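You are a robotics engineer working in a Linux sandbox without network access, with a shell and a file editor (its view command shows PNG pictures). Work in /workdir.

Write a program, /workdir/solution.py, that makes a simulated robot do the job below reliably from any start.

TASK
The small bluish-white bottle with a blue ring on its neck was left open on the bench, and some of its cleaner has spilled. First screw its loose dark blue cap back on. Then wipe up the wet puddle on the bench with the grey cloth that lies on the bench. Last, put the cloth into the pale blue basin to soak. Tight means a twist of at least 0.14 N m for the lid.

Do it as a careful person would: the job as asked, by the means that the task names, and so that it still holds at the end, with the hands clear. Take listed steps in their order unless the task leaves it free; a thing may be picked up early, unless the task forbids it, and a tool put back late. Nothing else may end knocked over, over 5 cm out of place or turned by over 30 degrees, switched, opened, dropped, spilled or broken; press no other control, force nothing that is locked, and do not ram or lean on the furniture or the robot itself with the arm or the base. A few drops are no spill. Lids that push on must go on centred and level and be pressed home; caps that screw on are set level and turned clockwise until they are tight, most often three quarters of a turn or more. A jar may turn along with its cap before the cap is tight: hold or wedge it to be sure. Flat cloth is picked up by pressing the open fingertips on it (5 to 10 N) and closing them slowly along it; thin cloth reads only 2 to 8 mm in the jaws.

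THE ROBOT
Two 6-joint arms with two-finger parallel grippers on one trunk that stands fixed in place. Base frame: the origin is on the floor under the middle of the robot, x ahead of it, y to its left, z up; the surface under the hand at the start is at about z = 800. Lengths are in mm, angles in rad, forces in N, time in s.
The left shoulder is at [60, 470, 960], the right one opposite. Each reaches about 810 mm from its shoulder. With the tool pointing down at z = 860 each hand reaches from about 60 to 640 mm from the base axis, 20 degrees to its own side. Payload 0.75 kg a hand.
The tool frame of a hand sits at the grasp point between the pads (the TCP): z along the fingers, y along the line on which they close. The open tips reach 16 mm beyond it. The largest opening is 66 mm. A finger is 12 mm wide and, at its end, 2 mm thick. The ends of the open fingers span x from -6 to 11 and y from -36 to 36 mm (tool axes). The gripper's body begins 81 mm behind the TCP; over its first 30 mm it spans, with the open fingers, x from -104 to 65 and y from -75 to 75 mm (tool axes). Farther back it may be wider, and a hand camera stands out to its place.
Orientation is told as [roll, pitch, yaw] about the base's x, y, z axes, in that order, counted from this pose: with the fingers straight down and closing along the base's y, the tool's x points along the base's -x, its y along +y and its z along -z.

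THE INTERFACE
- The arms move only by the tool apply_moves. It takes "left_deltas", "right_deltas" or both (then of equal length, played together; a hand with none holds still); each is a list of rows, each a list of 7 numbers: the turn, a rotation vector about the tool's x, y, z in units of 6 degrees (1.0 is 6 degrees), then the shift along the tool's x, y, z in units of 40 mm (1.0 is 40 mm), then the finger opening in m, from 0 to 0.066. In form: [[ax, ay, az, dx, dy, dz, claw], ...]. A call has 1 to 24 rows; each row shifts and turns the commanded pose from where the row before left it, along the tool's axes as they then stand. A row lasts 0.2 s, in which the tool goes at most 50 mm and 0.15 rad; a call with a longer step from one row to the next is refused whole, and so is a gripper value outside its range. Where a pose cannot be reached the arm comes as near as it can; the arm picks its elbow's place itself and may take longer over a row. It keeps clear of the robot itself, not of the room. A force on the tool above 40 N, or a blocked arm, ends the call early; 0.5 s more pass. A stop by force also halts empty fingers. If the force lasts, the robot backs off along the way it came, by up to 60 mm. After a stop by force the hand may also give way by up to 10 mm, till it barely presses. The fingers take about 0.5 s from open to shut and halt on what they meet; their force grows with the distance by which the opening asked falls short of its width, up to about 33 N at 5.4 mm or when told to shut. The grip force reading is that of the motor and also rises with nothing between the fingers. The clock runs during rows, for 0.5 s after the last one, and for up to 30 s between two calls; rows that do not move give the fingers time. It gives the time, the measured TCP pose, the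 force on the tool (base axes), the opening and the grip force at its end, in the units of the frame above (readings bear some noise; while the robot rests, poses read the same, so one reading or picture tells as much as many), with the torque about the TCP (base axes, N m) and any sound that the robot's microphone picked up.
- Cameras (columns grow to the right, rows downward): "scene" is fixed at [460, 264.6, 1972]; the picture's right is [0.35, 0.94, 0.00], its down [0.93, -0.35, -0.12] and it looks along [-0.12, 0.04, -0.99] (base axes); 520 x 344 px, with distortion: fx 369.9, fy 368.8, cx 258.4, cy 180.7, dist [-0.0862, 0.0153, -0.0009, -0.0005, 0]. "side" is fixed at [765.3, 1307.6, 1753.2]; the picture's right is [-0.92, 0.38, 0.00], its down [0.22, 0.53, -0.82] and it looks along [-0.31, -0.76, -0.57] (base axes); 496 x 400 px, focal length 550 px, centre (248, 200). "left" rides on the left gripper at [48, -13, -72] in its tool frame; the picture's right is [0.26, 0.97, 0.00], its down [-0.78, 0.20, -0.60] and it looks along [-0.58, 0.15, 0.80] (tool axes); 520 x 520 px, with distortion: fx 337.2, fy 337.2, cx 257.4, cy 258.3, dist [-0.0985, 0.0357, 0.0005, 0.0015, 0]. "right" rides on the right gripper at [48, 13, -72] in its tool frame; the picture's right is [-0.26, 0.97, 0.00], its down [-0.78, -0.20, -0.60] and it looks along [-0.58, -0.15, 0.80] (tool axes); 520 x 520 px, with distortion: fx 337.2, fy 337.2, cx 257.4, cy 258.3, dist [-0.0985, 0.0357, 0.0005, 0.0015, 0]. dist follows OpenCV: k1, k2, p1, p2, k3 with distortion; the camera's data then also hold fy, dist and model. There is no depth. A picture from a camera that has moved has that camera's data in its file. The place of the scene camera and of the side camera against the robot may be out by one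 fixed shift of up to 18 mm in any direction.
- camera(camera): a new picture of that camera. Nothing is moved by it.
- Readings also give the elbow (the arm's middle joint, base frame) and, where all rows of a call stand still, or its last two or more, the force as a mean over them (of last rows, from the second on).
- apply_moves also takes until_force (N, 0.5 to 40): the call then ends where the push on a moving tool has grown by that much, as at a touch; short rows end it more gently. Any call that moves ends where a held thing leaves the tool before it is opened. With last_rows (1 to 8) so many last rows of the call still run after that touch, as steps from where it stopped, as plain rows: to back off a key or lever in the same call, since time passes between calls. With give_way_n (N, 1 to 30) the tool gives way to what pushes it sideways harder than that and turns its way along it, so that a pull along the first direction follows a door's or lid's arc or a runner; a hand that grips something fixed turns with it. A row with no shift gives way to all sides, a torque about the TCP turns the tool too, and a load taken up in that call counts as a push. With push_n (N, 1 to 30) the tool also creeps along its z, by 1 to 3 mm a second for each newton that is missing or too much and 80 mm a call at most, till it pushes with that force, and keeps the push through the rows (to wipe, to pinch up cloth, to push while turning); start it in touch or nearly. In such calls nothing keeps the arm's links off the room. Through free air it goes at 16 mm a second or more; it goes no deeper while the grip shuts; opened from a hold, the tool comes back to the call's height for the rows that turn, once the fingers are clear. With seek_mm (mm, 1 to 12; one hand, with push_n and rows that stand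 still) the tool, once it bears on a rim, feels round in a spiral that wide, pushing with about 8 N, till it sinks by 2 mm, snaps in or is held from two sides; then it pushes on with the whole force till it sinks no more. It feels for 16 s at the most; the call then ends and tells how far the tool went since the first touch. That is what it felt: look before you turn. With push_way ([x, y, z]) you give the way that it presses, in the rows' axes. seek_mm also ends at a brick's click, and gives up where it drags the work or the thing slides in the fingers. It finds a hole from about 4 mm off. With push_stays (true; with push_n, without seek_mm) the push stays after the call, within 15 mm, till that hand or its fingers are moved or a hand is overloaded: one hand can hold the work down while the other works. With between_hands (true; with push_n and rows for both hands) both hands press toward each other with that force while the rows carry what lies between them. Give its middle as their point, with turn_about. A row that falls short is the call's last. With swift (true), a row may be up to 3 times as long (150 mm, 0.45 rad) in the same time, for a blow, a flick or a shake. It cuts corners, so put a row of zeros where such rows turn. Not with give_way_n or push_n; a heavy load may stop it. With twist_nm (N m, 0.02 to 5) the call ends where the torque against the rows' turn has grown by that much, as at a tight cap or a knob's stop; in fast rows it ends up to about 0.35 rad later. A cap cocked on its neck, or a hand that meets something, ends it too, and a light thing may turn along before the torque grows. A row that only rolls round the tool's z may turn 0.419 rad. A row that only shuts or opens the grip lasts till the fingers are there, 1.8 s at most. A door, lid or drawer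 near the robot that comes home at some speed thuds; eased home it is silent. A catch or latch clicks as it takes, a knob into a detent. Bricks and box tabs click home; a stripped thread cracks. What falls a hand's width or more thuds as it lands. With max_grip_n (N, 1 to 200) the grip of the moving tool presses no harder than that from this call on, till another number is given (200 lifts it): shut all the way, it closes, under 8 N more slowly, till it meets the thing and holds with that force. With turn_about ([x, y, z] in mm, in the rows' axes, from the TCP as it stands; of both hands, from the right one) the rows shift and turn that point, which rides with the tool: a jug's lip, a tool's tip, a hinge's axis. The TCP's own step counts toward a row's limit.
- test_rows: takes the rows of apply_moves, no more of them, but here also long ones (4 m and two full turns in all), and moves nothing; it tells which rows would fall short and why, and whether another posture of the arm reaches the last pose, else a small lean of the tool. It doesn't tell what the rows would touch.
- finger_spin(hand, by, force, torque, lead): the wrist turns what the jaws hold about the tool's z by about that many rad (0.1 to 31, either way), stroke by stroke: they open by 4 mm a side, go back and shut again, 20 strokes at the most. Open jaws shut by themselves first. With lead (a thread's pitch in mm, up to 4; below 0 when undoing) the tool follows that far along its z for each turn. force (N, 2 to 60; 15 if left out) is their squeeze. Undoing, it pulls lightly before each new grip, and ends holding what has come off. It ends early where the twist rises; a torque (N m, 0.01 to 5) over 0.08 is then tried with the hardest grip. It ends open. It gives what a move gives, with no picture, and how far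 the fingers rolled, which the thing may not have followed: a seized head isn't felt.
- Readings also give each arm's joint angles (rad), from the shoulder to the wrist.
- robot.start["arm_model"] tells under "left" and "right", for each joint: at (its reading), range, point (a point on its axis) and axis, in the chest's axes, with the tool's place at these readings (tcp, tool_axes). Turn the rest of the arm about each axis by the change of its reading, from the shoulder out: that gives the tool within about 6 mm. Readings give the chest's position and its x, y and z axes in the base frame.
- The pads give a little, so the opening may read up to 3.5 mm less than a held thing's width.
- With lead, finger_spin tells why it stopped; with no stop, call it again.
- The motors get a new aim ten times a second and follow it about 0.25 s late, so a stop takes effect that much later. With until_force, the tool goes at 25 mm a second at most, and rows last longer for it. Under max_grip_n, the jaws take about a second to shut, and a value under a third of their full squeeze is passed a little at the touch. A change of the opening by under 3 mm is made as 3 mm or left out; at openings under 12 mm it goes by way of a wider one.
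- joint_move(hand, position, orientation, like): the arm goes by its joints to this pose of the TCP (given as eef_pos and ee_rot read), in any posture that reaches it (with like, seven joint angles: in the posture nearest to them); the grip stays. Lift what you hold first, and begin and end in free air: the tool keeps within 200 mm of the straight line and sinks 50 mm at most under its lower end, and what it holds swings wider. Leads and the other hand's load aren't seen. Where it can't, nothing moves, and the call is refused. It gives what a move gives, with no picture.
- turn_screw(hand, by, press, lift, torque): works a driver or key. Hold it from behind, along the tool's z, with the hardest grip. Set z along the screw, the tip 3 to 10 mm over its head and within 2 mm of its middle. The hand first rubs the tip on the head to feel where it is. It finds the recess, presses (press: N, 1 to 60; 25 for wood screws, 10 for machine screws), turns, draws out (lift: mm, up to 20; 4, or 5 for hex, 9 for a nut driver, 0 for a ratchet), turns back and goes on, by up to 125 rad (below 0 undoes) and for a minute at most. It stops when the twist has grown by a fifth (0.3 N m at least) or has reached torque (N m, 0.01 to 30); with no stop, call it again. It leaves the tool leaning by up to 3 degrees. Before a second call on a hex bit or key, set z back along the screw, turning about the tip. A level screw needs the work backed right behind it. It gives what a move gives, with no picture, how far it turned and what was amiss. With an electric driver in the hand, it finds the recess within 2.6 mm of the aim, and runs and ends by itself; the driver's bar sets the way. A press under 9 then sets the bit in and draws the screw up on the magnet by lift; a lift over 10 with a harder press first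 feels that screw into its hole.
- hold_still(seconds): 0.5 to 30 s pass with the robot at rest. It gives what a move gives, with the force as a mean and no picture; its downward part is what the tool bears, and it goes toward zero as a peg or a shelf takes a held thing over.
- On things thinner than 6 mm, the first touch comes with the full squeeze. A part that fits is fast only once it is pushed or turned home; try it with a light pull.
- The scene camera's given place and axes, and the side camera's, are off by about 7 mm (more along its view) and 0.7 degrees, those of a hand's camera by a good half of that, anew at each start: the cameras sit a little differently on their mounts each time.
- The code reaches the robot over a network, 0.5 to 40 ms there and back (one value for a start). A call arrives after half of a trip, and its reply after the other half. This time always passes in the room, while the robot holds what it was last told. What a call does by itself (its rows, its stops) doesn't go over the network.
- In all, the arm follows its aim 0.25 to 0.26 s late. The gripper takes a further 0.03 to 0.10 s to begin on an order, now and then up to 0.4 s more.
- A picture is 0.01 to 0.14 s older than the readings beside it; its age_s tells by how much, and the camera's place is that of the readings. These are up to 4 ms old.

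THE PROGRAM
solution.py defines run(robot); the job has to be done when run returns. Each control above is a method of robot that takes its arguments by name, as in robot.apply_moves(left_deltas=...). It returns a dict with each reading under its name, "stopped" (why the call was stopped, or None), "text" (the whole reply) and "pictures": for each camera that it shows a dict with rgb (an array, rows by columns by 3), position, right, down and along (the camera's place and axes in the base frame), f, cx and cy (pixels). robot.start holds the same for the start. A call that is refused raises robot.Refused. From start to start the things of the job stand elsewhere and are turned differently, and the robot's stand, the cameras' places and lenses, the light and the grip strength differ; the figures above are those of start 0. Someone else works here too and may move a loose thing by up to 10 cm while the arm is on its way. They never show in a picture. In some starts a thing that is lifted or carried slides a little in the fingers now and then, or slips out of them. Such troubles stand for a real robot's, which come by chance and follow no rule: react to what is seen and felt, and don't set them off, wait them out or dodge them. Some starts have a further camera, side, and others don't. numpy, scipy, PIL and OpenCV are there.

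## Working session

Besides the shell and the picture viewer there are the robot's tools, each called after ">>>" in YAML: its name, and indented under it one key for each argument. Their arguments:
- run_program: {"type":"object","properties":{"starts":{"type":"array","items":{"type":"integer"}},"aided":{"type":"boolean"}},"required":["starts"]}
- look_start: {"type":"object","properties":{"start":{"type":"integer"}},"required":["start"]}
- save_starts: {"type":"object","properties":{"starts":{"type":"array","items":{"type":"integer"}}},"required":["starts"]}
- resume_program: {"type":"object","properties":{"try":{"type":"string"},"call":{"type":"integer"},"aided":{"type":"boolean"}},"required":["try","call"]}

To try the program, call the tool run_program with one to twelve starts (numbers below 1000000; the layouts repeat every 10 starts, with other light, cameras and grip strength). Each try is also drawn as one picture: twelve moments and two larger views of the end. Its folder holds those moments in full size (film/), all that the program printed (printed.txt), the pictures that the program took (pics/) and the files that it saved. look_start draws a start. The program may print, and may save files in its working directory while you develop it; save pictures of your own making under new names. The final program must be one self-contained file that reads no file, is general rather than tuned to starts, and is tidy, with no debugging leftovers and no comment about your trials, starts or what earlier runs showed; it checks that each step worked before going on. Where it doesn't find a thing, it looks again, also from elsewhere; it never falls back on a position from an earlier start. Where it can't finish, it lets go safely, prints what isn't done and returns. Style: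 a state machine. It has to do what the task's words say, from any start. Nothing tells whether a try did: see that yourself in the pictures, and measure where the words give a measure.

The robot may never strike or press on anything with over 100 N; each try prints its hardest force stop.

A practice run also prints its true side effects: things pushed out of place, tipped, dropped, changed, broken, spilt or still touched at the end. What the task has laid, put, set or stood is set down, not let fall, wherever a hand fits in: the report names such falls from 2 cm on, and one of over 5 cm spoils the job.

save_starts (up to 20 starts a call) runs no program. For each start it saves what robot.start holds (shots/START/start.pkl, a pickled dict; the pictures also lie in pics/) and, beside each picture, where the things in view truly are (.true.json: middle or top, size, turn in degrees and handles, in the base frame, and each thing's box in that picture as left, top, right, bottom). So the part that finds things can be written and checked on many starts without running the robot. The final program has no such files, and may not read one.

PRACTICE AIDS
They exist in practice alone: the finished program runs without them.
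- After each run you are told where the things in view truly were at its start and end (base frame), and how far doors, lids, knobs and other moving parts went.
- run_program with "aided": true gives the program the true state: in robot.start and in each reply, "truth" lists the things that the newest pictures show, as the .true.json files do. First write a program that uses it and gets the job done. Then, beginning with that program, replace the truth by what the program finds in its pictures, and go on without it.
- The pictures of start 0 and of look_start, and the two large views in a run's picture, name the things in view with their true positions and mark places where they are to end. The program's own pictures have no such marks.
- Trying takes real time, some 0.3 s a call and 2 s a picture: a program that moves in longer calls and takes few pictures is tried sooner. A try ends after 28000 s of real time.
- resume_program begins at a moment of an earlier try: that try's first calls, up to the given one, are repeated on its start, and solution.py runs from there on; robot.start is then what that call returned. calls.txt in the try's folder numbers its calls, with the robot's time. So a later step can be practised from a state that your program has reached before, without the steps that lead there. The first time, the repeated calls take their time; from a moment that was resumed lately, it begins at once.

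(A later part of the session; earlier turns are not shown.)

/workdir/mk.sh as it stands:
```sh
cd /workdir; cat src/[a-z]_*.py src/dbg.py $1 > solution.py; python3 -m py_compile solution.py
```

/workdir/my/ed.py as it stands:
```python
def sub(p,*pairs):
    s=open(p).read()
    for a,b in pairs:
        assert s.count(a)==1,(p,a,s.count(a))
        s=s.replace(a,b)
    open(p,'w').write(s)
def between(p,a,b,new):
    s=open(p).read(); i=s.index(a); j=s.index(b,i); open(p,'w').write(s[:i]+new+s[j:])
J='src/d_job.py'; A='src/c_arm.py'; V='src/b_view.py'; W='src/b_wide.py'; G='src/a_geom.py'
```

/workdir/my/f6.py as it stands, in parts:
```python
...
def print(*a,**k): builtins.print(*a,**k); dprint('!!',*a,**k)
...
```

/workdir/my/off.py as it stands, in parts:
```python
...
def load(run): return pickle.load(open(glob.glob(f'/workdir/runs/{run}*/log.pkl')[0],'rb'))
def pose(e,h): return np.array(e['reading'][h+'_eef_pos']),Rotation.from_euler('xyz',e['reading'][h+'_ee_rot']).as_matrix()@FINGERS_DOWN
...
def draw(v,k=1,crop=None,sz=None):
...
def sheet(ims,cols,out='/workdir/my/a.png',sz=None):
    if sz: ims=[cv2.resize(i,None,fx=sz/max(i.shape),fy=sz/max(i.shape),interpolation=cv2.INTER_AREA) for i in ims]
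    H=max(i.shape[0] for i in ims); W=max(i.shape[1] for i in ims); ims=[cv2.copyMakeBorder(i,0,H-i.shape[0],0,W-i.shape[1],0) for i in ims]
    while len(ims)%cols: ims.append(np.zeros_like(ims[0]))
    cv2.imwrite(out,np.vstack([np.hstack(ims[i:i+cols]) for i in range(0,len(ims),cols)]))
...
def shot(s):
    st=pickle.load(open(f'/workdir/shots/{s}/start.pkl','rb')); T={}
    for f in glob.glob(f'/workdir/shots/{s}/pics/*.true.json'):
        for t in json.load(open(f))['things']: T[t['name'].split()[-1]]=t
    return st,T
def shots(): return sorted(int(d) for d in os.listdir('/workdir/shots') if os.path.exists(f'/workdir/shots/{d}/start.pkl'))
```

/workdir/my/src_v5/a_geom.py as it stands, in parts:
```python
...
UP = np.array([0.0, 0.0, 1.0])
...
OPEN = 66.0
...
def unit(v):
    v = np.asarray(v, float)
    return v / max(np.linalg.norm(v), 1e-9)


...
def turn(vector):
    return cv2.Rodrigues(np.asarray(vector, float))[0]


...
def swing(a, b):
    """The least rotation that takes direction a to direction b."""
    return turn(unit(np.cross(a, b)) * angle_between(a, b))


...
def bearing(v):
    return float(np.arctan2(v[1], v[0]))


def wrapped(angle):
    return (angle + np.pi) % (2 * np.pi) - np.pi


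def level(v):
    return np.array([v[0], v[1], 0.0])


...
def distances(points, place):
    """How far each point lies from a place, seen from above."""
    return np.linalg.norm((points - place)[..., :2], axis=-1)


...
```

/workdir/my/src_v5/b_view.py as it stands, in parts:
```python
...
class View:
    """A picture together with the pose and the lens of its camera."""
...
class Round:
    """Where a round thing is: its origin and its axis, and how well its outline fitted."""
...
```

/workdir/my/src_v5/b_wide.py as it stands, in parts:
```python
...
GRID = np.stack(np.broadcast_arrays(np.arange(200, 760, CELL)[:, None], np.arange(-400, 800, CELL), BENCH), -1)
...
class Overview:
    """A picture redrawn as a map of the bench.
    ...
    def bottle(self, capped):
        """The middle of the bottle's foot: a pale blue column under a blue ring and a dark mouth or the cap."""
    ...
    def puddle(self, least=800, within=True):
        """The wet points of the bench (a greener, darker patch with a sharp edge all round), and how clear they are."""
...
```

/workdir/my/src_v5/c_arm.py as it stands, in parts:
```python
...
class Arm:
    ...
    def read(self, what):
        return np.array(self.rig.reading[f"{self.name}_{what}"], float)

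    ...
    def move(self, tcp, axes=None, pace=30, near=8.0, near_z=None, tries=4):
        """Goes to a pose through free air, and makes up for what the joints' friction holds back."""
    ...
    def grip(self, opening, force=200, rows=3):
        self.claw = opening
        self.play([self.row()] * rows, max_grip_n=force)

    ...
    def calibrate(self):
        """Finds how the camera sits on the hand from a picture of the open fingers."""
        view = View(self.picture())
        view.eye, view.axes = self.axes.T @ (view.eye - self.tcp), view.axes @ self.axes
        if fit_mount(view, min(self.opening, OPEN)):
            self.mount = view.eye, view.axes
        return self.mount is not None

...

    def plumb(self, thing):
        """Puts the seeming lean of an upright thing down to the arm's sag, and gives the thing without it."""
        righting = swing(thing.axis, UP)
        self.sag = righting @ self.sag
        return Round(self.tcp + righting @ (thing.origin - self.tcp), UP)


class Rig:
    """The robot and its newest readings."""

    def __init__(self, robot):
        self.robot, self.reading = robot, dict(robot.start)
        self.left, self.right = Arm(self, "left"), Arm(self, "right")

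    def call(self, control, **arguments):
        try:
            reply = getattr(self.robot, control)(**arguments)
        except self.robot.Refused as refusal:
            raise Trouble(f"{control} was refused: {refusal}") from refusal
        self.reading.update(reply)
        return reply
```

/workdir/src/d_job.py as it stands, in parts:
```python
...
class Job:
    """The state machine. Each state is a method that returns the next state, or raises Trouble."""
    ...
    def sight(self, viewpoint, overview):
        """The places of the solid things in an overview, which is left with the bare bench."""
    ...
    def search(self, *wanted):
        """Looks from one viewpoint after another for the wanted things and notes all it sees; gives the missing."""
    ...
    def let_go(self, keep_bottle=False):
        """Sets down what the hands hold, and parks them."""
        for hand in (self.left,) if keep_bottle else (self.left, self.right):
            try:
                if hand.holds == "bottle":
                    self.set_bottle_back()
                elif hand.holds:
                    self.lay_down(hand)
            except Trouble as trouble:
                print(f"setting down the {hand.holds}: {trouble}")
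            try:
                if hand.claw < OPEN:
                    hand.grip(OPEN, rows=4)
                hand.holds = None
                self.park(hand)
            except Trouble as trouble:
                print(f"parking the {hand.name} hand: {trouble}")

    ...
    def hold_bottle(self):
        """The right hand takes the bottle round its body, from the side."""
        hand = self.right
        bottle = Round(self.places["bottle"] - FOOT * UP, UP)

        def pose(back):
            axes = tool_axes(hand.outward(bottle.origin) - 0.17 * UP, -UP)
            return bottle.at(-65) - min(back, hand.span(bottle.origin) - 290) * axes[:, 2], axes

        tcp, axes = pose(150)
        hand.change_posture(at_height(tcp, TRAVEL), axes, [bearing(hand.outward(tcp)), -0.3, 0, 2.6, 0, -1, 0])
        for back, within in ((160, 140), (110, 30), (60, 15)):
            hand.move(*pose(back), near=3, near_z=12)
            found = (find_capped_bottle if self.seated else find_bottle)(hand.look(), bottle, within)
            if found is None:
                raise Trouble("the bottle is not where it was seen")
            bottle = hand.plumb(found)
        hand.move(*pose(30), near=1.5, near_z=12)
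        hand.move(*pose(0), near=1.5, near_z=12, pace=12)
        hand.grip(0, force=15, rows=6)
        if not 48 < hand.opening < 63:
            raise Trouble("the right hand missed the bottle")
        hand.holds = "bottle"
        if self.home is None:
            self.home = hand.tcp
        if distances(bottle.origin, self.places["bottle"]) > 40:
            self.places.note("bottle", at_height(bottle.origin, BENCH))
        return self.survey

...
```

```bash
cd /workdir; cat > my/i6.py <<'E'
exec(open('/workdir/my/off.py').read())
import re
al=[]
for d in sorted(sum((glob.glob(f'runs/{r}_*') for r in sys.argv[1:]),[])):
    L=pickle.load(open(d+'/log.pkl','rb')); txt=open(d+'/dbg.txt').read()
    B=lambda i:[np.array(t['centre']) for t in L[i]['reading'].get('truth',[]) if t['name'].endswith('wash bottle')]
    for i,e in enumerate(L):
        if e['args'].get('max_grip_n')==15:
            k=max(j for j in range(i) if L[j]['control']=='camera')
            m=re.search(r'\[%d\] find_bottle \(array\(\[(.*?)\]\), array\(\[(.*?)\]'%(k+1),txt)
            if not(m and B(k) and B(i)): continue
            est=np.array(m[1].split(','),float); lean=np.array(m[2].split(','),float)
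            t,R=pose(e,'right'); y=unit(level(R[:,1])); t0=pose(L[i-1],'right')[0]
            db=(B(i)[0]-B(k)[0])@y; dh=(t-t0)@y; aim=(t0-est)@y
            al.append([db,dh,aim,db-dh-aim]); print(d[5:],'bottle %.1f hand %.1f aimerr %.1f -> esterr %.1f'%tuple(al[-1]),lean,'pushed %.1f'%((B(i-1)[0]-B(k)[0])@R[:,2]),'z %.0f'%(t0[2]-est[2]+65))
print(np.mean(al,0),np.std(al,0))
E
python3 my/i6.py 026 027 028 029 030 031
```

```text
026_start21 bottle -4.5 hand 0.2 aimerr -0.5 -> esterr -4.2 [ 0.2 -0.1] pushed 0.0 z -1
026_start22 bottle 0.0 hand 0.7 aimerr -0.4 -> esterr -0.3 [-0.  0.] pushed 0.0 z -0
026_start24 bottle 2.2 hand -0.1 aimerr -1.3 -> esterr 3.7 [-0.4 -0.2] pushed 0.0 z -4
026_start25 bottle 0.0 hand 0.2 aimerr 1.1 -> esterr -1.2 [-0.1 -0.4] pushed 0.0 z 1
026_start27 bottle -2.2 hand 0.4 aimerr 0.6 -> esterr -3.2 [ 0.2 -0.1] pushed 0.0 z -3
026_start29 bottle -2.2 hand -1.5 aimerr 0.7 -> esterr -1.4 [ 0.  -0.1] pushed 0.0 z -1
027_start30 bottle -0.9 hand 0.3 aimerr 1.2 -> esterr -2.4 [ 0.  -0.3] pushed 0.0 z -1
027_start31 bottle -3.6 hand 0.1 aimerr -0.3 -> esterr -3.4 [ 0.  -0.5] pushed 0.0 z -3
027_start32 bottle 0.4 hand -0.4 aimerr 0.7 -> esterr 0.1 [-0.1 -0.2] pushed 0.0 z 0
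027_start34 bottle 4.5 hand 0.5 aimerr -0.2 -> esterr 4.2 [-0.4 -0.2] pushed 0.0 z -2
027_start35 bottle -0.9 hand 0.4 aimerr 0.7 -> esterr -2.0 [-0.2 -0.4] pushed 0.0 z -1
027_start36 bottle 2.2 hand -0.4 aimerr -1.5 -> esterr 4.1 [-0.2 -0.1] pushed 0.0 z -1
027_start37 bottle -2.8 hand 0.8 aimerr 0.3 -> esterr -3.9 [ 0.2 -0.1] pushed 0.0 z 0
027_start38 bottle -3.6 hand -0.4 aimerr 0.6 -> esterr -3.7 [-0.  -0.3] pushed 0.0 z -1
027_start39 bottle 0.0 hand 0.2 aimerr 0.9 -> esterr -1.1 [-0.4 -0.5] pushed 0.0 z -0
028_start30 bottle -3.6 hand -0.8 aimerr -0.3 -> esterr -2.5 [ 0.  -0.2] pushed 0.0 z -1
028_start31 bottle -0.9 hand 1.2 aimerr 1.3 -> esterr -3.4 [ 0.1 -0.4] pushed 0.0 z -0
028_start32 bottle -0.9 hand 0.2 aimerr -0.2 -> esterr -0.9 [-0.  -0.1] pushed 0.0 z -0
028_start34 bottle 5.2 hand -0.4 aimerr 1.1 -> esterr 4.6 [-0.3 -0.3] pushed 1.4 z -1
028_start35 bottle -1.8 hand -0.3 aimerr 0.4 -> esterr -1.9 [-0.2 -0.5] pushed 0.0 z -1
028_start36 bottle 4.1 hand 0.3 aimerr 0.1 -> esterr 3.7 [-0.2  0.1] pushed 0.0 z -0
028_start37 bottle -0.8 hand 0.3 aimerr 1.6 -> esterr -2.7 [ 0.3 -0. ] pushed 0.0 z -0
028_start39 bottle -0.9 hand -0.1 aimerr 0.7 -> esterr -1.5 [-0.3 -0.4] pushed 0.0 z 1
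029_start30 bottle -0.9 hand 0.6 aimerr 1.4 -> esterr -3.0 [ 0.1 -0.2] pushed 0.0 z -1
029_start31 bottle -2.2 hand 1.2 aimerr 0.2 -> esterr -3.7 [ 0.1 -0.4] pushed 0.0 z -1
029_start32 bottle 0.0 hand -0.3 aimerr 0.1 -> esterr 0.2 [-0.1 -0.2] pushed 0.0 z -0
029_start34 bottle 4.3 hand -0.3 aimerr 0.0 -> esterr 4.7 [-0.3 -0.3] pushed 1.8 z -0
029_start35 bottle -0.9 hand 0.2 aimerr 0.6 -> esterr -1.7 [-0.2 -0.5] pushed 0.0 z 1
029_start36 bottle 4.1 hand 0.0 aimerr 0.3 -> esterr 3.8 [-0.2 -0. ] pushed 0.0 z 0
029_start37 bottle -3.6 hand 0.4 aimerr -0.2 -> esterr -3.7 [0.4 0.1] pushed 0.0 z 1
029_start38 bottle -2.2 hand -0.4 aimerr 1.1 -> esterr -2.9 [ 0.  -0.3] pushed 0.0 z -0
029_start39 bottle -0.9 hand 0.2 aimerr 0.7 -> esterr -1.8 [-0.3 -0.5] pushed 0.0 z -2
030_start34 bottle 5.4 hand 1.5 aimerr -0.1 -> esterr 4.0 [-0.3 -0.1] pushed 0.0 z -0
030_start35 bottle 0.0 hand 1.5 aimerr 0.6 -> esterr -2.1 [-0.1 -0.3] pushed 0.0 z -1
030_start38 bottle -3.6 hand -0.3 aimerr 0.3 -> esterr -3.6 [ 0.1 -0. ] pushed 0.0 z -1
031_start30 bottle -2.2 hand -0.3 aimerr 1.0 -> esterr -3.0 [ 0.  -0.2] pushed 0.0 z -0
031_start31 bottle -2.2 hand 0.7 aimerr 0.8 -> esterr -3.7 [ 0.1 -0.4] pushed 0.0 z 0
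031_start34 bottle 2.6 hand -0.7 aimerr -0.7 -> esterr 4.0 [-0.4 -0.3] pushed 0.9 z -0
031_start35 bottle -0.9 hand 0.3 aimerr 0.8 -> esterr -2.1 [-0.2 -0.3] pushed 0.0 z -1
031_start37 bottle -3.6 hand -0.6 aimerr 0.1 -> esterr -3.1 [ 0.2 -0.1] pushed 0.0 z -2
031_start39 bottle -2.2 hand 0.7 aimerr -0.8 -> esterr -2.2 [-0.3 -0.4] pushed 0.0 z -1
[-0.5  0.1  0.3 -1. ] [2.6 0.6 0.7 2.9]
```

```bash
cd /workdir; cat > my/i7.py <<'E'
exec(open('/workdir/my/off.py').read())
import re
al=[]
for d in sorted(sum((glob.glob(f'runs/{r}_*') for r in sys.argv[1:]),[])):
    L=pickle.load(open(d+'/log.pkl','rb')); txt=open(d+'/dbg.txt').read()
    B=lambda i:[np.array(t['centre']) for t in L[i]['reading'].get('truth',[]) if t['name'].endswith('wash bottle')]
    for i,e in enumerate(L):
        if e['args'].get('max_grip_n')==15:
            ks=[j for j in range(i) if L[j]['control']=='camera'][-3:]; k=ks[-1]
            ms=[re.search(r'\[%d\] find_bottle \(array\(\[(.*?)\]\), array\(\[(.*?)\]'%(k+1),txt) for k in ks]
            if not(all(ms) and B(k) and B(i)): continue
            T=[pose(L[k],'right')[0] for k in ks]
            E=[]
            for m,t in zip(ms,T):
                ax=np.r_[np.radians(np.array(m[2].split(','),float)),1]
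                E.append(t+swing(ax,UP)@(np.array(m[1].split(','),float)-t))
            t,R=pose(e,'right'); y=unit(level(R[:,1])); t0=pose(L[i-1],'right')[0]
            err=(B(i)[0]-B(k)[0])@y-(t-E[2])@y
            pr=[]
            for a,b in((0,1),(1,2),(0,2)):
                psi=wrapped(bearing(T[b]-T[a])-bearing(E[a]-T[a]-E[b]+T[b])); pr.append((T[2]+turn(psi*UP)@(E[2]-T[2])-E[2])@y)
            al.append([err,*(err+np.array(pr))]); print(d[5:],np.array(al[-1]))
print(np.mean(al,0),np.std(al,0))
E
python3 my/i7.py 026 027 028 029 030 031 | tail -22
```

```text
028_start36 [ 3.5 -0.  -0.8 -0.8]
028_start37 [-2.5  0.5  0.7  0.8]
028_start39 [-1.6 -0.5  1.3  0.3]
029_start30 [-2.8 -1.  -0.1 -0.3]
029_start31 [-3.4  0.4  0.5  0.9]
029_start32 [0.2 0.2 0.4 0.3]
029_start34 [4.5 0.9 1.2 1.1]
029_start35 [-1.7 -1.1 -0.3 -0.7]
029_start36 [ 3.6  0.8 -1.  -0.1]
029_start37 [-3.5 -0.7 -0.  -0.1]
029_start38 [-2.8 -0.2  0.4  0.1]
029_start39 [-1.8 -0.8  0.9  0. ]
030_start34 [ 3.7  0.  -0.5 -0.2]
030_start35 [-2.1 -1.3 -1.  -1.1]
030_start38 [-3.5 -0.9 -0.1 -0.4]
031_start30 [-2.9 -0.8 -0.6 -0.5]
031_start31 [-3.4  0.4  0.2  0.8]
031_start34 [ 3.8  0.3 -0.2  0.1]
031_start35 [-2.1 -1.4 -0.7 -1.1]
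031_start37 [-2.9  0.1  0.5  0.4]
031_start39 [-2.3 -0.6 -0.7 -0.6]
[-0.9 -0.2  0.1  0. ] [2.7 0.7 0.7 0.6]
```

```bash
cd /workdir; python3 - <<'E'
exec(open('my/ed.py').read())
between(A,"    def plumb(self, thing):","class Rig:",'''    def add_sag(self, righting, thing):
        self.sag = righting @ self.sag
        return Round(self.tcp + righting @ (thing.origin - self.tcp), UP)

    def plumb(self, thing):
        """Puts the seeming lean of an upright thing down to the arm's sag, and gives the thing without it."""
        return self.add_sag(swing(thing.axis, UP), thing)

    def square(self, thing, earlier_tcp, earlier_place):
        """Does the same with the seeming sideways drift of a thing that the hand has come nearer to."""
        way = self.tcp - earlier_tcp
        slew = wrapped(bearing(way) - bearing(way + earlier_place - thing.origin))
        return self.add_sag(turn(np.clip(slew, -0.1, 0.1) * UP), thing)


''')
sub(J,("""        for back, within in ((160, 140), (110, 30), (60, 15)):
""","""        earlier = None
        for back, within in ((160, 140), (110, 30), (60, 15)):
"""),
("""            bottle = hand.plumb(found)
        hand.move(*pose(30)""","""            bottle = hand.square(hand.plumb(found), *earlier) if earlier else hand.plumb(found)
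            earlier = hand.tcp, bottle.origin
        hand.move(*pose(30)"""),
("""        hand.grip(OPEN, rows=4)
        hand.holds = None

    def release_bottle""","""        round_bottle = hand.tcp
        hand.grip(OPEN, rows=4)
        hand.holds = None
        if distances(hand.tcp, round_bottle) > 1.5:
            hand.move(round_bottle, near=1.5, near_z=12, pace=10)

    def release_bottle"""))
E
sh mk.sh my/full.py
```

```text
(no output)
```

>>> run_program:
  starts: [20,21,22,24,25,26,27,28,29]
  aided: true

```text
start 20: the program ran to its end; ended at 181 s after 121 calls; force stops 0; side effects: none; picture: runs/033_start20/film.png
truly, at the start (base frame, mm): tile wash bottle middle [286.0, 29.0, 891.0], turned -147.0 degrees; square grey cloth middle [519.0, -43.0, 818.0], its own corners [[547.0, 30.0, 803.0], [478.0, -51.0, 803.0], [532.0, -192.0, 803.0], [433.0, -22.0, 804.0]], 33% lying open; pale blue basin middle [469.0, 518.0, 866.0], turned -17.0 degrees; lid middle [310.0, 170.0, 814.0], turned -90.0 degrees
truly, at the end (base frame, mm): tile wash bottle middle [287.0, 31.0, 891.0], turned -147.0 degrees; square grey cloth middle [479.0, 518.0, 829.0], its own corners [[395.0, 515.0, 807.0], [464.0, 494.0, 806.0], [490.0, 472.0, 807.0], [400.0, 483.0, 821.0]], 21% lying open; pale blue basin middle [469.0, 518.0, 866.0], turned -17.0 degrees
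truly, parts that move: green bench drawer slides from 0 (shut) to 330 (open) mm: 0 at the start, 0 to 0 on the way, 0 at the end; spray bottle trigger turns from 0 (shut) to 20 (open) degrees: -0 at the start, -0 to -0 on the way, -0 at the end; blue bench drawer slides from 0 (shut) to 330 (open) mm: 0 at the start, 0 to 0 on the way, 0 at the end
The job is done.

start 21: the program ran to its end; ended at 180 s after 110 calls; force stops 0; side effects: none; picture: runs/033_start21/film.png
truly, at the start (base frame, mm): tile wash bottle middle [297.0, 35.0, 891.0], turned -106.0 degrees; square grey cloth middle [519.0, -93.0, 818.0], its own corners [[547.0, -20.0, 803.0], [478.0, -101.0, 803.0], [532.0, -242.0, 803.0], [433.0, -72.0, 804.0]], 33% lying open; pale blue basin middle [479.0, 462.0, 866.0], turned -11.0 degrees; lid middle [310.0, 120.0, 814.0], turned -90.0 degrees
truly, at the end (base frame, mm): tile wash bottle middle [277.0, 31.0, 891.0], turned -106.0 degrees; square grey cloth middle [492.0, 441.0, 826.0], its own corners [[403.0, 422.0, 807.0], [504.0, 403.0, 822.0], [491.0, 368.0, 807.0], [435.0, 399.0, 821.0]], 25% lying open; pale blue basin middle [479.0, 462.0, 866.0], turned -11.0 degrees
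truly, parts that move: spray bottle trigger turns from 0 (shut) to 20 (open) degrees: -0 at the start, -0 to -0 on the way, -0 at the end
The job is done.

start 22: the program ran to its end; ended at 180 s after 109 calls; force stops 0; side effects: none; picture: runs/033_start22/film.png
truly, at the start (base frame, mm): tile wash bottle middle [300.0, 9.0, 891.0], turned -25.0 degrees; square grey cloth middle [519.0, -93.0, 818.0], its own corners [[547.0, -20.0, 803.0], [478.0, -101.0, 803.0], [532.0, -242.0, 803.0], [433.0, -72.0, 804.0]], 33% lying open; pale blue basin middle [441.0, 473.0, 866.0], turned -114.0 degrees; lid middle [310.0, 120.0, 814.0], turned -90.0 degrees
truly, at the end (base frame, mm): tile wash bottle middle [293.0, 5.0, 891.0], turned -25.0 degrees; square grey cloth middle [445.0, 456.0, 828.0], its own corners [[352.0, 454.0, 807.0], [456.0, 407.0, 827.0], [428.0, 410.0, 807.0], [385.0, 411.0, 814.0]], 24% lying open; pale blue basin middle [441.0, 473.0, 866.0], turned -114.0 degrees
truly, parts that move: spray bottle trigger turns from 0 (shut) to 20 (open) degrees: -0 at the start, -0 to -0 on the way, -0 at the end
The job is done.

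start 24: the program ran to its end; ended at 163 s after 99 calls; force stops 0; side effects: none; picture: runs/033_start24/film.png
truly, at the start (base frame, mm): tile wash bottle middle [289.0, 17.0, 891.0], turned 124.0 degrees; square grey cloth middle [569.0, -93.0, 818.0], its own corners [[597.0, -20.0, 803.0], [528.0, -101.0, 803.0], [582.0, -242.0, 803.0], [483.0, -72.0, 804.0]], 33% lying open; pale blue basin middle [424.0, 459.0, 866.0], turned -99.0 degrees; lid middle [360.0, 120.0, 814.0], turned -90.0 degrees
truly, at the end (base frame, mm): tile wash bottle middle [291.0, 16.0, 891.0], turned 120.0 degrees; square grey cloth middle [445.0, 448.0, 829.0], its own corners [[369.0, 470.0, 807.0], [420.0, 419.0, 816.0], [409.0, 415.0, 807.0], [372.0, 450.0, 822.0]], 20% lying open; pale blue basin middle [424.0, 459.0, 866.0], turned -99.0 degrees
truly, parts that move: yellow bench drawer slides from 0 (shut) to 330 (open) mm: 0 at the start, 0 to 0 on the way, 0 at the end; green bench drawer slides from 0 (shut) to 330 (open) mm: 0 at the start, 0 to 0 on the way, 0 at the end; spray bottle trigger turns from 0 (shut) to 20 (open) degrees: -0 at the start, -0 to -0 on the way, -0 at the end; blue bench drawer slides from 0 (shut) to 330 (open) mm: 0 at the start, 0 to 0 on the way, 0 at the end
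The job is done.

start 25: the program ran to its end; ended at 162 s after 101 calls; force stops 0; side effects: none; picture: runs/033_start25/film.png
truly, at the start (base frame, mm): tile wash bottle middle [314.0, 76.0, 891.0], turned 118.0 degrees; square grey cloth middle [519.0, -43.0, 818.0], its own corners [[547.0, 30.0, 803.0], [478.0, -51.0, 803.0], [532.0, -192.0, 803.0], [433.0, -22.0, 804.0]], 33% lying open; pale blue basin middle [511.0, 402.0, 866.0], turned -91.0 degrees; lid middle [310.0, 170.0, 814.0], turned -90.0 degrees
truly, at the end (base frame, mm): tile wash bottle middle [296.0, 61.0, 891.0], turned 117.0 degrees; square grey cloth middle [515.0, 400.0, 830.0], its own corners [[441.0, 404.0, 807.0], [508.0, 366.0, 817.0], [513.0, 357.0, 807.0], [438.0, 379.0, 826.0]], 19% lying open; pale blue basin middle [511.0, 402.0, 866.0], turned -91.0 degrees; lid middle [296.0, 61.0, 973.0], turned 109.0 degrees
The job is done.

start 26: the program ran to its end; ended at 169 s after 107 calls; force stops 0; side effects: none; picture: runs/033_start26/film.png
truly, at the start (base frame, mm): tile wash bottle middle [266.0, 71.0, 891.0], turned 10.0 degrees; square grey cloth middle [519.0, -43.0, 818.0], its own corners [[547.0, 30.0, 803.0], [478.0, -51.0, 803.0], [532.0, -192.0, 803.0], [433.0, -22.0, 804.0]], 33% lying open; pale blue basin middle [575.0, 470.0, 866.0], turned -5.0 degrees; lid middle [310.0, 170.0, 814.0], turned -90.0 degrees
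truly, at the end (base frame, mm): tile wash bottle middle [267.0, 71.0, 891.0], turned 10.0 degrees; square grey cloth middle [577.0, 463.0, 828.0], its own corners [[492.0, 479.0, 807.0], [564.0, 420.0, 810.0], [575.0, 433.0, 807.0], [500.0, 431.0, 817.0]], 24% lying open; pale blue basin middle [575.0, 470.0, 866.0], turned -5.0 degrees; lid middle [267.0, 71.0, 973.0], turned 41.0 degrees
truly, parts that move: spray bottle trigger turns from 0 (shut) to 20 (open) degrees: -0 at the start, -0 to -0 on the way, -0 at the end
The job is done.

start 27: the program ran to its end; ended at 177 s after 106 calls; force stops 0; side effects: none; picture: runs/033_start27/film.png
truly, at the start (base frame, mm): tile wash bottle middle [381.0, -53.0, 891.0], turned -20.0 degrees; square grey cloth middle [519.0, -93.0, 818.0], its own corners [[547.0, -20.0, 803.0], [478.0, -101.0, 803.0], [532.0, -242.0, 803.0], [433.0, -72.0, 804.0]], 33% lying open; pale blue basin middle [426.0, 436.0, 866.0], turned -175.0 degrees; lid middle [310.0, 120.0, 814.0], turned -90.0 degrees
truly, at the end (base frame, mm): tile wash bottle middle [380.0, -55.0, 891.0], turned -20.0 degrees; square grey cloth middle [447.0, 431.0, 829.0], its own corners [[369.0, 453.0, 807.0], [438.0, 389.0, 808.0], [473.0, 393.0, 807.0], [399.0, 385.0, 807.0]], 24% lying open; pale blue basin middle [426.0, 436.0, 866.0], turned -175.0 degrees
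truly, parts that move: spray bottle trigger turns from 0 (shut) to 20 (open) degrees: -0 at the start, -0 to -0 on the way, -0 at the end
The job is done.

start 28: the program ran to its end; ended at 173 s after 111 calls; force stops 0; side effects: none; picture: runs/033_start28/film.png
truly, at the start (base frame, mm): tile wash bottle middle [322.0, -5.0, 891.0], turned -12.0 degrees; square grey cloth middle [519.0, -93.0, 818.0], its own corners [[547.0, -20.0, 803.0], [478.0, -101.0, 803.0], [532.0, -242.0, 803.0], [433.0, -72.0, 804.0]], 33% lying open; pale blue basin middle [406.0, 482.0, 866.0], turned 8.0 degrees; lid middle [310.0, 120.0, 814.0], turned -90.0 degrees
truly, at the end (base frame, mm): tile wash bottle middle [314.0, -12.0, 891.0], turned -12.0 degrees; square grey cloth middle [408.0, 480.0, 827.0], its own corners [[313.0, 465.0, 807.0], [422.0, 444.0, 831.0], [396.0, 424.0, 807.0], [362.0, 436.0, 808.0]], 24% lying open; pale blue basin middle [406.0, 482.0, 866.0], turned 8.0 degrees
truly, parts that move: spray bottle trigger turns from 0 (shut) to 20 (open) degrees: -0 at the start, -0 to -0 on the way, -0 at the end
The job is done.

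start 29: the program ran to its end; ended at 178 s after 112 calls; force stops 0; side effects: none; picture: runs/033_start29/film.png
truly, at the start (base frame, mm): tile wash bottle middle [328.0, 17.0, 891.0], turned 3.0 degrees; square grey cloth middle [569.0, -43.0, 818.0], its own corners [[597.0, 30.0, 803.0], [528.0, -51.0, 803.0], [582.0, -193.0, 803.0], [483.0, -22.0, 804.0]], 33% lying open; pale blue basin middle [464.0, 461.0, 866.0], turned 179.0 degrees; lid middle [360.0, 170.0, 814.0], turned -90.0 degrees
truly, at the end (base frame, mm): tile wash bottle middle [327.0, 14.0, 891.0], turned 2.0 degrees; square grey cloth middle [470.0, 460.0, 829.0], its own corners [[381.0, 445.0, 807.0], [464.0, 430.0, 829.0], [461.0, 387.0, 807.0], [405.0, 429.0, 825.0]], 25% lying open; pale blue basin middle [464.0, 461.0, 866.0], turned 179.0 degrees
truly, parts that move: yellow bench drawer slides from 0 (shut) to 330 (open) mm: 0 at the start, 0 to 0 on the way, 0 at the end; green bench drawer slides from 0 (shut) to 330 (open) mm: 0 at the start, 0 to 0 on the way, 0 at the end; spray bottle trigger turns from 0 (shut) to 20 (open) degrees: -0 at the start, -0 to -0 on the way, -0 at the end; blue bench drawer slides from 0 (shut) to 330 (open) mm: 0 at the start, 0 to 0 on the way, 0 at the end
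The job is done.
```

>>> save_starts:
  starts: [300,310,320,330,340,350,360,370,380,390,306,316,326,336,346,356,366,376,386,396]

```text
shots/300: start.pkl, pics/000_scene.true.json, pics/000_right.true.json, pics/000_left.true.json, pics/000_side.true.json
shots/310: start.pkl, pics/000_scene.true.json, pics/000_right.true.json, pics/000_left.true.json, pics/000_side.true.json
shots/320: start.pkl, pics/000_scene.true.json, pics/000_right.true.json, pics/000_left.true.json, pics/000_side.true.json
shots/330: start.pkl, pics/000_scene.true.json, pics/000_right.true.json, pics/000_left.true.json, pics/000_side.true.json
shots/340: start.pkl, pics/000_scene.true.json, pics/000_right.true.json, pics/000_left.true.json, pics/000_side.true.json
shots/350: start.pkl, pics/000_scene.true.json, pics/000_right.true.json, pics/000_left.true.json, pics/000_side.true.json
shots/360: start.pkl, pics/000_scene.true.json, pics/000_right.true.json, pics/000_left.true.json, pics/000_side.true.json
shots/370: start.pkl, pics/000_scene.true.json, pics/000_right.true.json, pics/000_left.true.json, pics/000_side.true.json
shots/380: start.pkl, pics/000_scene.true.json, pics/000_right.true.json, pics/000_left.true.json, pics/000_side.true.json
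shots/390: start.pkl, pics/000_scene.true.json, pics/000_right.true.json, pics/000_left.true.json, pics/000_side.true.json
shots/306: start.pkl, pics/000_scene.true.json, pics/000_right.true.json, pics/000_left.true.json, pics/000_side.true.json
shots/316: start.pkl, pics/000_scene.true.json, pics/000_right.true.json, pics/000_left.true.json, pics/000_side.true.json
shots/326: start.pkl, pics/000_scene.true.json, pics/000_right.true.json, pics/000_left.true.json, pics/000_side.true.json
shots/336: start.pkl, pics/000_scene.true.json, pics/000_right.true.json, pics/000_left.true.json, pics/000_side.true.json
shots/346: start.pkl, pics/000_scene.true.json, pics/000_right.true.json, pics/000_left.true.json, pics/000_side.true.json
shots/356: start.pkl, pics/000_scene.true.json, pics/000_right.true.json, pics/000_left.true.json, pics/000_side.true.json
shots/366: start.pkl, pics/000_scene.true.json, pics/000_right.true.json, pics/000_left.true.json, pics/000_side.true.json
shots/376: start.pkl, pics/000_scene.true.json, pics/000_right.true.json, pics/000_left.true.json, pics/000_side.true.json
shots/386: start.pkl, pics/000_scene.true.json, pics/000_right.true.json, pics/000_left.true.json, pics/000_side.true.json
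shots/396: start.pkl, pics/000_scene.true.json, pics/000_right.true.json, pics/000_left.true.json, pics/000_side.true.json
```

>>> save_starts:
  starts: [301,311,321,302,312,322,304,314,324,305,315,325,307,317,327,308,318,328,309,319]

```text
shots/301: start.pkl, pics/000_scene.true.json, pics/000_right.true.json, pics/000_left.true.json, pics/000_side.true.json
shots/311: start.pkl, pics/000_scene.true.json, pics/000_right.true.json, pics/000_left.true.json, pics/000_side.true.json
shots/321: start.pkl, pics/000_scene.true.json, pics/000_right.true.json, pics/000_left.true.json, pics/000_side.true.json
shots/302: start.pkl, pics/000_scene.true.json, pics/000_right.true.json, pics/000_left.true.json, pics/000_side.true.json
shots/312: start.pkl, pics/000_scene.true.json, pics/000_right.true.json, pics/000_left.true.json, pics/000_side.true.json
shots/322: start.pkl, pics/000_scene.true.json, pics/000_right.true.json, pics/000_left.true.json, pics/000_side.true.json
shots/304: start.pkl, pics/000_scene.true.json, pics/000_right.true.json, pics/000_left.true.json, pics/000_side.true.json
shots/314: start.pkl, pics/000_scene.true.json, pics/000_right.true.json, pics/000_left.true.json, pics/000_side.true.json
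shots/324: start.pkl, pics/000_scene.true.json, pics/000_right.true.json, pics/000_left.true.json, pics/000_side.true.json
shots/305: start.pkl, pics/000_scene.true.json, pics/000_right.true.json, pics/000_left.true.json, pics/000_side.true.json
shots/315: start.pkl, pics/000_scene.true.json, pics/000_right.true.json, pics/000_left.true.json, pics/000_side.true.json
shots/325: start.pkl, pics/000_scene.true.json, pics/000_right.true.json, pics/000_left.true.json, pics/000_side.true.json
shots/307: start.pkl, pics/000_scene.true.json, pics/000_right.true.json, pics/000_left.true.json, pics/000_side.true.json
shots/317: start.pkl, pics/000_scene.true.json, pics/000_right.true.json, pics/000_left.true.json, pics/000_side.true.json
shots/327: start.pkl, pics/000_scene.true.json, pics/000_right.true.json, pics/000_left.true.json, pics/000_side.true.json
shots/308: start.pkl, pics/000_scene.true.json, pics/000_right.true.json, pics/000_left.true.json, pics/000_side.true.json
shots/318: start.pkl, pics/000_scene.true.json, pics/000_right.true.json, pics/000_left.true.json, pics/000_side.true.json
shots/328: start.pkl, pics/000_scene.true.json, pics/000_right.true.json, pics/000_left.true.json, pics/000_side.true.json
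shots/309: start.pkl, pics/000_scene.true.json, pics/000_right.true.json, pics/000_left.true.json, pics/000_side.true.json
shots/319: start.pkl, pics/000_scene.true.json, pics/000_right.true.json, pics/000_left.true.json, pics/000_side.true.json
```

>>> save_starts:
  starts: [331,341,351,332,342,352,334,344,335,345,355,337,347,338,348,358,329,339,349,359]

```text
shots/331: start.pkl, pics/000_scene.true.json, pics/000_right.true.json, pics/000_left.true.json, pics/000_side.true.json
shots/341: start.pkl, pics/000_scene.true.json, pics/000_right.true.json, pics/000_left.true.json, pics/000_side.true.json
shots/351: start.pkl, pics/000_scene.true.json, pics/000_right.true.json, pics/000_left.true.json, pics/000_side.true.json
shots/332: start.pkl, pics/000_scene.true.json, pics/000_right.true.json, pics/000_left.true.json, pics/000_side.true.json
shots/342: start.pkl, pics/000_scene.true.json, pics/000_right.true.json, pics/000_left.true.json, pics/000_side.true.json
shots/352: start.pkl, pics/000_scene.true.json, pics/000_right.true.json, pics/000_left.true.json, pics/000_side.true.json
shots/334: start.pkl, pics/000_scene.true.json, pics/000_right.true.json, pics/000_left.true.json, pics/000_side.true.json
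shots/344: start.pkl, pics/000_scene.true.json, pics/000_right.true.json, pics/000_left.true.json, pics/000_side.true.json
shots/335: start.pkl, pics/000_scene.true.json, pics/000_right.true.json, pics/000_left.true.json, pics/000_side.true.json
shots/345: start.pkl, pics/000_scene.true.json, pics/000_right.true.json, pics/000_left.true.json, pics/000_side.true.json
shots/355: start.pkl, pics/000_scene.true.json, pics/000_right.true.json, pics/000_left.true.json, pics/000_side.true.json
shots/337: start.pkl, pics/000_scene.true.json, pics/000_right.true.json, pics/000_left.true.json, pics/000_side.true.json
shots/347: start.pkl, pics/000_scene.true.json, pics/000_right.true.json, pics/000_left.true.json, pics/000_side.true.json
shots/338: start.pkl, pics/000_scene.true.json, pics/000_right.true.json, pics/000_left.true.json, pics/000_side.true.json
shots/348: start.pkl, pics/000_scene.true.json, pics/000_right.true.json, pics/000_left.true.json, pics/000_side.true.json
shots/358: start.pkl, pics/000_scene.true.json, pics/000_right.true.json, pics/000_left.true.json, pics/000_side.true.json
shots/329: start.pkl, pics/000_scene.true.json, pics/000_right.true.json, pics/000_left.true.json, pics/000_side.true.json
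shots/339: start.pkl, pics/000_scene.true.json, pics/000_right.true.json, pics/000_left.true.json, pics/000_side.true.json
shots/349: start.pkl, pics/000_scene.true.json, pics/000_right.true.json, pics/000_left.true.json, pics/000_side.true.json
shots/359: start.pkl, pics/000_scene.true.json, pics/000_right.true.json, pics/000_left.true.json, pics/000_side.true.json
```

```bash
cd /workdir; cat > my/i8.py <<'E'
exec(open('/workdir/my/off.py').read())
import warnings; warnings.simplefilter('ignore')
class R:
    class Refused(Exception): pass
lo=int(sys.argv[1]); ims=[]
for s in sorted([s for s in shots() if s>=lo],key=lambda s:(s%10,s)):
    st,T=shot(s); r=R(); r.start=st; job=Job(r); line=f'{s}'
    for cam in('scene','side'):
        if cam not in st['pictures']: continue
        ov=Overview(View(st['pictures'][cam])); p=job.sight(cam,ov); pud,sc=ov.puddle()
        T['puddle']=dict(centre=np.add(T['lid']['centre'],[113,-20,0])) if 'lid' in T else None
        p['puddle']=pud
        line+=f' | {cam}'
        for n,t in(('bottle','bottle'),('cap','lid'),('cloth','cloth'),('basin','basin'),('puddle','puddle')):
            x=p.get(n)
            if x is None: line+=f' {n[:3]} --'; continue
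            x=x if x.ndim==1 else x.mean(0)
            line+=f" {n[:3]} {distances(x,np.array(T[t]['centre'])):2.0f}" if T.get(t) else f' {n[:3]} ??'
        line+=f' ({sc:.2f} {0 if pud is None else len(pud)*6.25:4.0f})'
    for h in(job.left,job.right):
        r.camera=lambda camera: dict(pictures=st['pictures'])
        line+=' ok' if h.calibrate() else ' NOCAL'
    print(line,flush=True)
E
python3 my/i8.py 300
```

```text
300 | scene bot  7 cap  9 clo  5 bas  9 pud  8 (0.64 4000) | side bot 15 cap 17 clo 12 bas 10 pud 15 (0.66 3612) ok ok
310 | scene bot 26 cap 25 clo 26 bas 31 pud 25 (0.77 3600) | side bot 12 cap 13 clo 10 bas  5 pud 11 (0.76 4188) ok ok
320 | scene bot 14 cap 17 clo 16 bas 18 pud 18 (0.82 4219) | side bot 19 cap 12 clo 14 bas  4 pud 19 (0.94 3331) ok ok
330 | scene bot 19 cap 23 clo 22 bas 28 pud 23 (0.73 4256) | side bot 12 cap 11 clo  7 bas  7 pud  9 (0.75 4075) ok ok
340 | scene bot 10 cap 12 clo  5 bas 18 pud  8 (0.70 3331) | side bot 19 cap 15 clo 11 bas 13 pud 14 (0.81 4075) ok ok
350 | scene bot  9 cap  7 clo 13 bas  6 pud  8 (0.59 3419) | side bot 24 cap 22 clo 21 bas 12 pud 22 (0.75 4238) ok ok
360 | scene bot 10 cap  9 clo 12 bas 16 pud 10 (0.69 4112) | side bot 22 cap 23 clo 27 bas 23 pud 23 (0.85 4262) ok ok
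370 | scene bot 12 cap 13 clo 18 bas  8 pud 14 (0.72 4238) | side bot 10 cap 10 clo 13 bas  4 pud  9 (0.75 4312) ok ok
380 | scene bot  7 cap  8 clo  6 bas 10 pud  8 (0.80 3706) | side bot  4 cap  5 clo 24 bas  4 pud 10 (0.99 2944) ok ok
390 | scene bot 18 cap 19 clo 15 bas 24 pud 17 (0.79 4200) | side bot 21 cap 17 clo  8 bas  5 pud 20 (0.70 4019) ok ok
301 | scene bot  5 cap  8 clo 10 bas  3 pud  9 (0.78 4038) | side bot 18 cap 18 clo 37 bas 12 pud 18 (0.93 3862) ok ok
311 | scene bot 24 cap 27 clo 27 bas 31 pud 28 (0.74 3612) | side bot 13 cap 12 clo 14 bas 13 pud 12 (0.40 4031) ok ok
321 | scene bot 10 cap 13 clo 13 bas 11 pud 14 (0.80 4088) | side bot  6 cap  7 clo 20 bas  5 pud -- (0.00    0) ok ok
331 | scene bot 14 cap 15 clo 13 bas 12 pud 14 (0.94 4075) | side bot  9 cap  9 clo  3 bas  2 pud  9 (0.99 4250) ok ok
341 | scene bot 16 cap 17 clo 15 bas 13 pud 15 (0.75 4025) | side bot  6 cap  8 clo  8 bas  4 pud  5 (0.72 3912) ok ok
351 | scene bot  2 cap  1 clo  4 bas  2 pud  1 (0.70 3519) | side bot 28 cap 25 clo 44 bas 11 pud 26 (0.50 3819) ok ok
302 | scene bot  4 cap  3 clo  8 bas 10 pud  5 (0.72 4025) | side bot 19 cap 18 clo 13 bas 10 pud 16 (0.91 4219) ok ok
312 | scene bot  5 cap  7 clo 14 bas 12 pud 10 (0.71 4006) | side bot  8 cap  9 clo 29 bas 16 pud 10 (0.96 4156) ok ok
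322 | scene bot 14 cap 16 clo 14 bas 13 pud 16 (0.80 3994) | side bot 14 cap 26 clo 30 bas  7 pud 14 (0.90 4144) ok ok
332 | scene bot 10 cap  9 clo 12 bas 10 pud 10 (0.84 4175) | side bot 11 cap 11 clo 10 bas  4 pud 10 (0.73 3975) ok ok
342 | scene bot  8 cap  4 clo  2 bas  2 pud  4 (0.75 4225) | side bot  5 cap  5 clo 20 bas  8 pud  5 (0.60 4412) ok ok
352 | scene bot 12 cap 11 clo 16 bas 19 pud 13 (0.83 4138) | side bot  9 cap 18 clo 17 bas 12 pud 10 (0.94 3944) ok ok
304 | scene bot  1 cap  5 clo  3 bas  8 pud  6 (0.84 4188) | side bot 13 cap 10 clo  6 bas  3 pud  8 (0.98 4219) ok ok
314 | scene bot 22 cap 24 clo 26 bas 17 pud 24 (0.74 3944) | side bot  1 cap  4 clo 20 bas 13 pud  5 (0.90 4431) ok ok
324 | scene bot  7 cap  8 clo 12 bas 10 pud 11 (0.76 3800) | side bot 14 cap  7 clo  7 bas 18 pud  6 (0.84 4394) ok ok
334 | scene bot  6 cap  5 clo  1 bas  7 pud  2 (0.94 4088) | side bot 21 cap 15 clo 15 bas  4 pud 14 (0.98 4356) ok ok
344 | scene bot 12 cap 11 clo 11 bas 13 pud 11 (0.77 4112) | side bot 398 cap 16 clo 11 bas  7 pud 31 (0.86 1625) ok ok
305 | scene bot  4 cap  5 clo  8 bas  4 pud  4 (0.84 3512) | side bot -- cap 15 clo 14 bas  8 pud 242 (0.42 2988) ok ok
315 | scene bot 20 cap 23 clo 25 bas 19 pud 22 (0.74 3581) | side bot 13 cap 12 clo  9 bas 10 pud 12 (0.71 3581) ok ok
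325 | scene bot  7 cap  8 clo 11 bas  8 pud  9 (0.75 3469) | side bot 17 cap 16 clo 15 bas  5 pud 16 (0.76 3838) ok ok
335 | scene bot 27 cap 29 clo 26 bas 30 pud 31 (0.94 2694) | side bot 14 cap 14 clo 19 bas -- pud 13 (0.76 3788) ok ok
345 | scene bot 11 cap 14 clo 17 bas  8 pud 11 (0.85 3262) | side bot 12 cap 12 clo 25 bas -- pud 11 (0.79 3506) ok ok
355 | scene bot 11 cap 11 clo 12 bas  6 pud 11 (0.78 3038) | side bot 28 cap 31 clo 50 bas 28 pud 31 (0.97 2975) ok ok
306 | scene bot 22 cap 25 clo 27 bas 22 pud 27 (0.79 4081) | side bot 29 cap 26 clo 14 bas 11 pud 24 (0.73 4100) ok ok
316 | scene bot  4 cap  5 clo  8 bas  2 pud  5 (0.72 3175) | side bot 12 cap 10 clo  6 bas -- pud  9 (0.77 4100) ok ok
326 | scene bot 10 cap 12 clo 12 bas  6 pud 12 (0.68 4144) | side bot 35 cap 36 clo 34 bas -- pud 35 (0.69 3969) ok ok
336 | scene bot 15 cap 18 clo 21 bas 19 pud 22 (0.83 3838) | side bot  4 cap  2 clo  6 bas  5 pud  2 (0.80 3675) ok ok
346 | scene bot  7 cap  7 clo 16 bas  3 pud  8 (0.83 3538) | side bot  2 cap  4 clo 12 bas 14 pud  7 (0.70 3912) ok ok
356 | scene bot 19 cap 22 clo 24 bas 16 pud 23 (0.75 3512) | side bot  9 cap  8 clo 15 bas 13 pud 10 (0.76 4119) ok ok
366 | scene bot  9 cap  8 clo 14 bas 13 pud 11 (0.76 4138) | side bot  5 cap  5 clo 26 bas  9 pud  5 (0.92 4144) ok ok
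376 | scene bot 25 cap 29 clo 18 bas 39 pud 32 (0.89 3125) | side bot 28 cap 28 clo 25 bas 18 pud 28 (0.86 4400) ok ok
386 | scene bot  4 cap  6 clo  6 bas 11 pud  6 (0.59 4075) | side bot 14 cap 12 clo 17 bas  8 pud 26 (0.85 2638) ok ok
396 | scene bot 12 cap 16 clo 13 bas 15 pud 16 (0.79 4119) | side bot  9 cap  7 clo  4 bas -- pud  7 (0.88 4006) ok ok
307 | scene bot 11 cap 14 clo 16 bas 10 pud 13 (0.90 4325) | side bot 10 cap  9 clo 18 bas  2 pud  6 (0.85 4138) ok ok
317 | scene bot  7 cap  7 clo  6 bas 12 pud  8 (0.93 3731) | side bot 11 cap 13 clo 34 bas  6 pud 13 (0.97 4300) ok ok
327 | scene bot  5 cap -- clo  6 bas  5 pud  6 (0.73 4288) | side bot  2 cap  5 clo 22 bas 15 pud 15 (1.10 1750) ok ok
337 | scene bot 10 cap 13 clo  8 bas 14 pud 10 (0.87 4094) | side bot  6 cap  8 clo 27 bas  7 pud 10 (0.81 4588) ok ok
347 | scene bot 17 cap 21 clo 25 bas 14 pud 21 (1.00 3856) | side bot  8 cap 12 clo 30 bas 11 pud 11 (1.10 3856) ok ok
308 | scene bot 16 cap 12 clo 17 bas 12 pud 14 (0.76 3556) | side bot 34 cap 22 clo 23 bas  8 pud 21 (0.80 3681) ok ok
318 | scene bot 16 cap 21 clo 17 bas 19 pud 19 (0.79 3519) | side bot 40 cap 29 clo 26 bas 11 pud 29 (0.94 3950) ok ok
328 | scene bot 12 cap 14 clo 13 bas 15 pud 14 (0.84 3638) | side bot 11 cap  8 clo  5 bas  4 pud  7 (0.77 3781) ok ok
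338 | scene bot 11 cap 11 clo 15 bas  7 pud 11 (0.83 3462) | side bot  9 cap 11 clo 19 bas 12 pud 10 (0.81 3688) ok ok
348 | scene bot  5 cap 12 clo  9 bas 10 pud  9 (0.78 3125) | side bot 74 cap  3 clo  9 bas 11 pud  3 (0.92 3506) ok ok
358 | scene bot 12 cap 13 clo 13 bas  6 pud 12 (0.88 3512) | side bot 23 cap 22 clo 47 bas 14 pud -- (0.00    0) ok ok
309 | scene bot 14 cap 18 clo 15 bas 20 pud 18 (0.68 3950) | side bot 18 cap 22 clo 29 bas 24 pud 22 (0.96 4112) ok ok
319 | scene bot 11 cap 15 clo 11 bas 14 pud 15 (0.70 3994) | side bot 32 cap 41 clo 29 bas 11 pud 45 (0.93 1725) ok ok
329 | scene bot 24 cap 28 clo 29 bas 23 pud 27 (0.75 4275) | side bot 11 cap 12 clo 27 bas  9 pud 12 (0.91 4300) ok ok
339 | scene bot  4 cap  4 clo  7 bas  7 pud  4 (0.91 4075) | side bot  6 cap  8 clo 26 bas  7 pud 10 (0.86 4062) ok ok
349 | scene bot 25 cap 22 clo 23 bas 19 pud 23 (0.76 4144) | side bot 26 cap 22 clo 20 bas 14 pud 27 (0.61 3806) ok ok
359 | scene bot 24 cap 28 clo 28 bas 24 pud 29 (0.80 4081) | side bot 10 cap 13 clo 35 bas  6 pud 17 (1.03 3144) ok ok
```

```bash
cd /workdir; cat > my/i9.py <<'E'
exec(open('/workdir/my/off.py').read())
ims=[]
for s in (327,386,350,335):
    st,T=shot(s); v=View(st['pictures']['scene']); ims.append(draw(v,1.5))
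    ov=Overview(v); deep=ov.blue-ov.green; m=distances(GRID,np.array(T['lid']['centre']))<45; print(s,deep[m].max(),(deep[m]>.25).sum()*6.25)
sheet(ims,2)
for s in shots():
    st,T=shot(s); ov=Overview(View(st['pictures']['scene'])); deep=ov.blue-ov.green; m=distances(GRID,np.array(T['lid']['centre']))<45
    if deep[m].max()<0.6: print(s,round(deep[m].max(),2),(deep[m]>.25).sum()*6.25,end=' | ')
E
python3 my/i9.py
```

```text
327 0.49628037 306.25
386 0.8637012 812.5
350 0.9201022 800.0
335 0.6979114 737.5
16 0.49 587.5 | 17 0.53 693.75 | 24 0.49 681.25 | 25 0.59 687.5 | 327 0.5 306.25 | 329 0.58 700.0 | 338 0.58 743.75 | 376 0.57 625.0 | 
```

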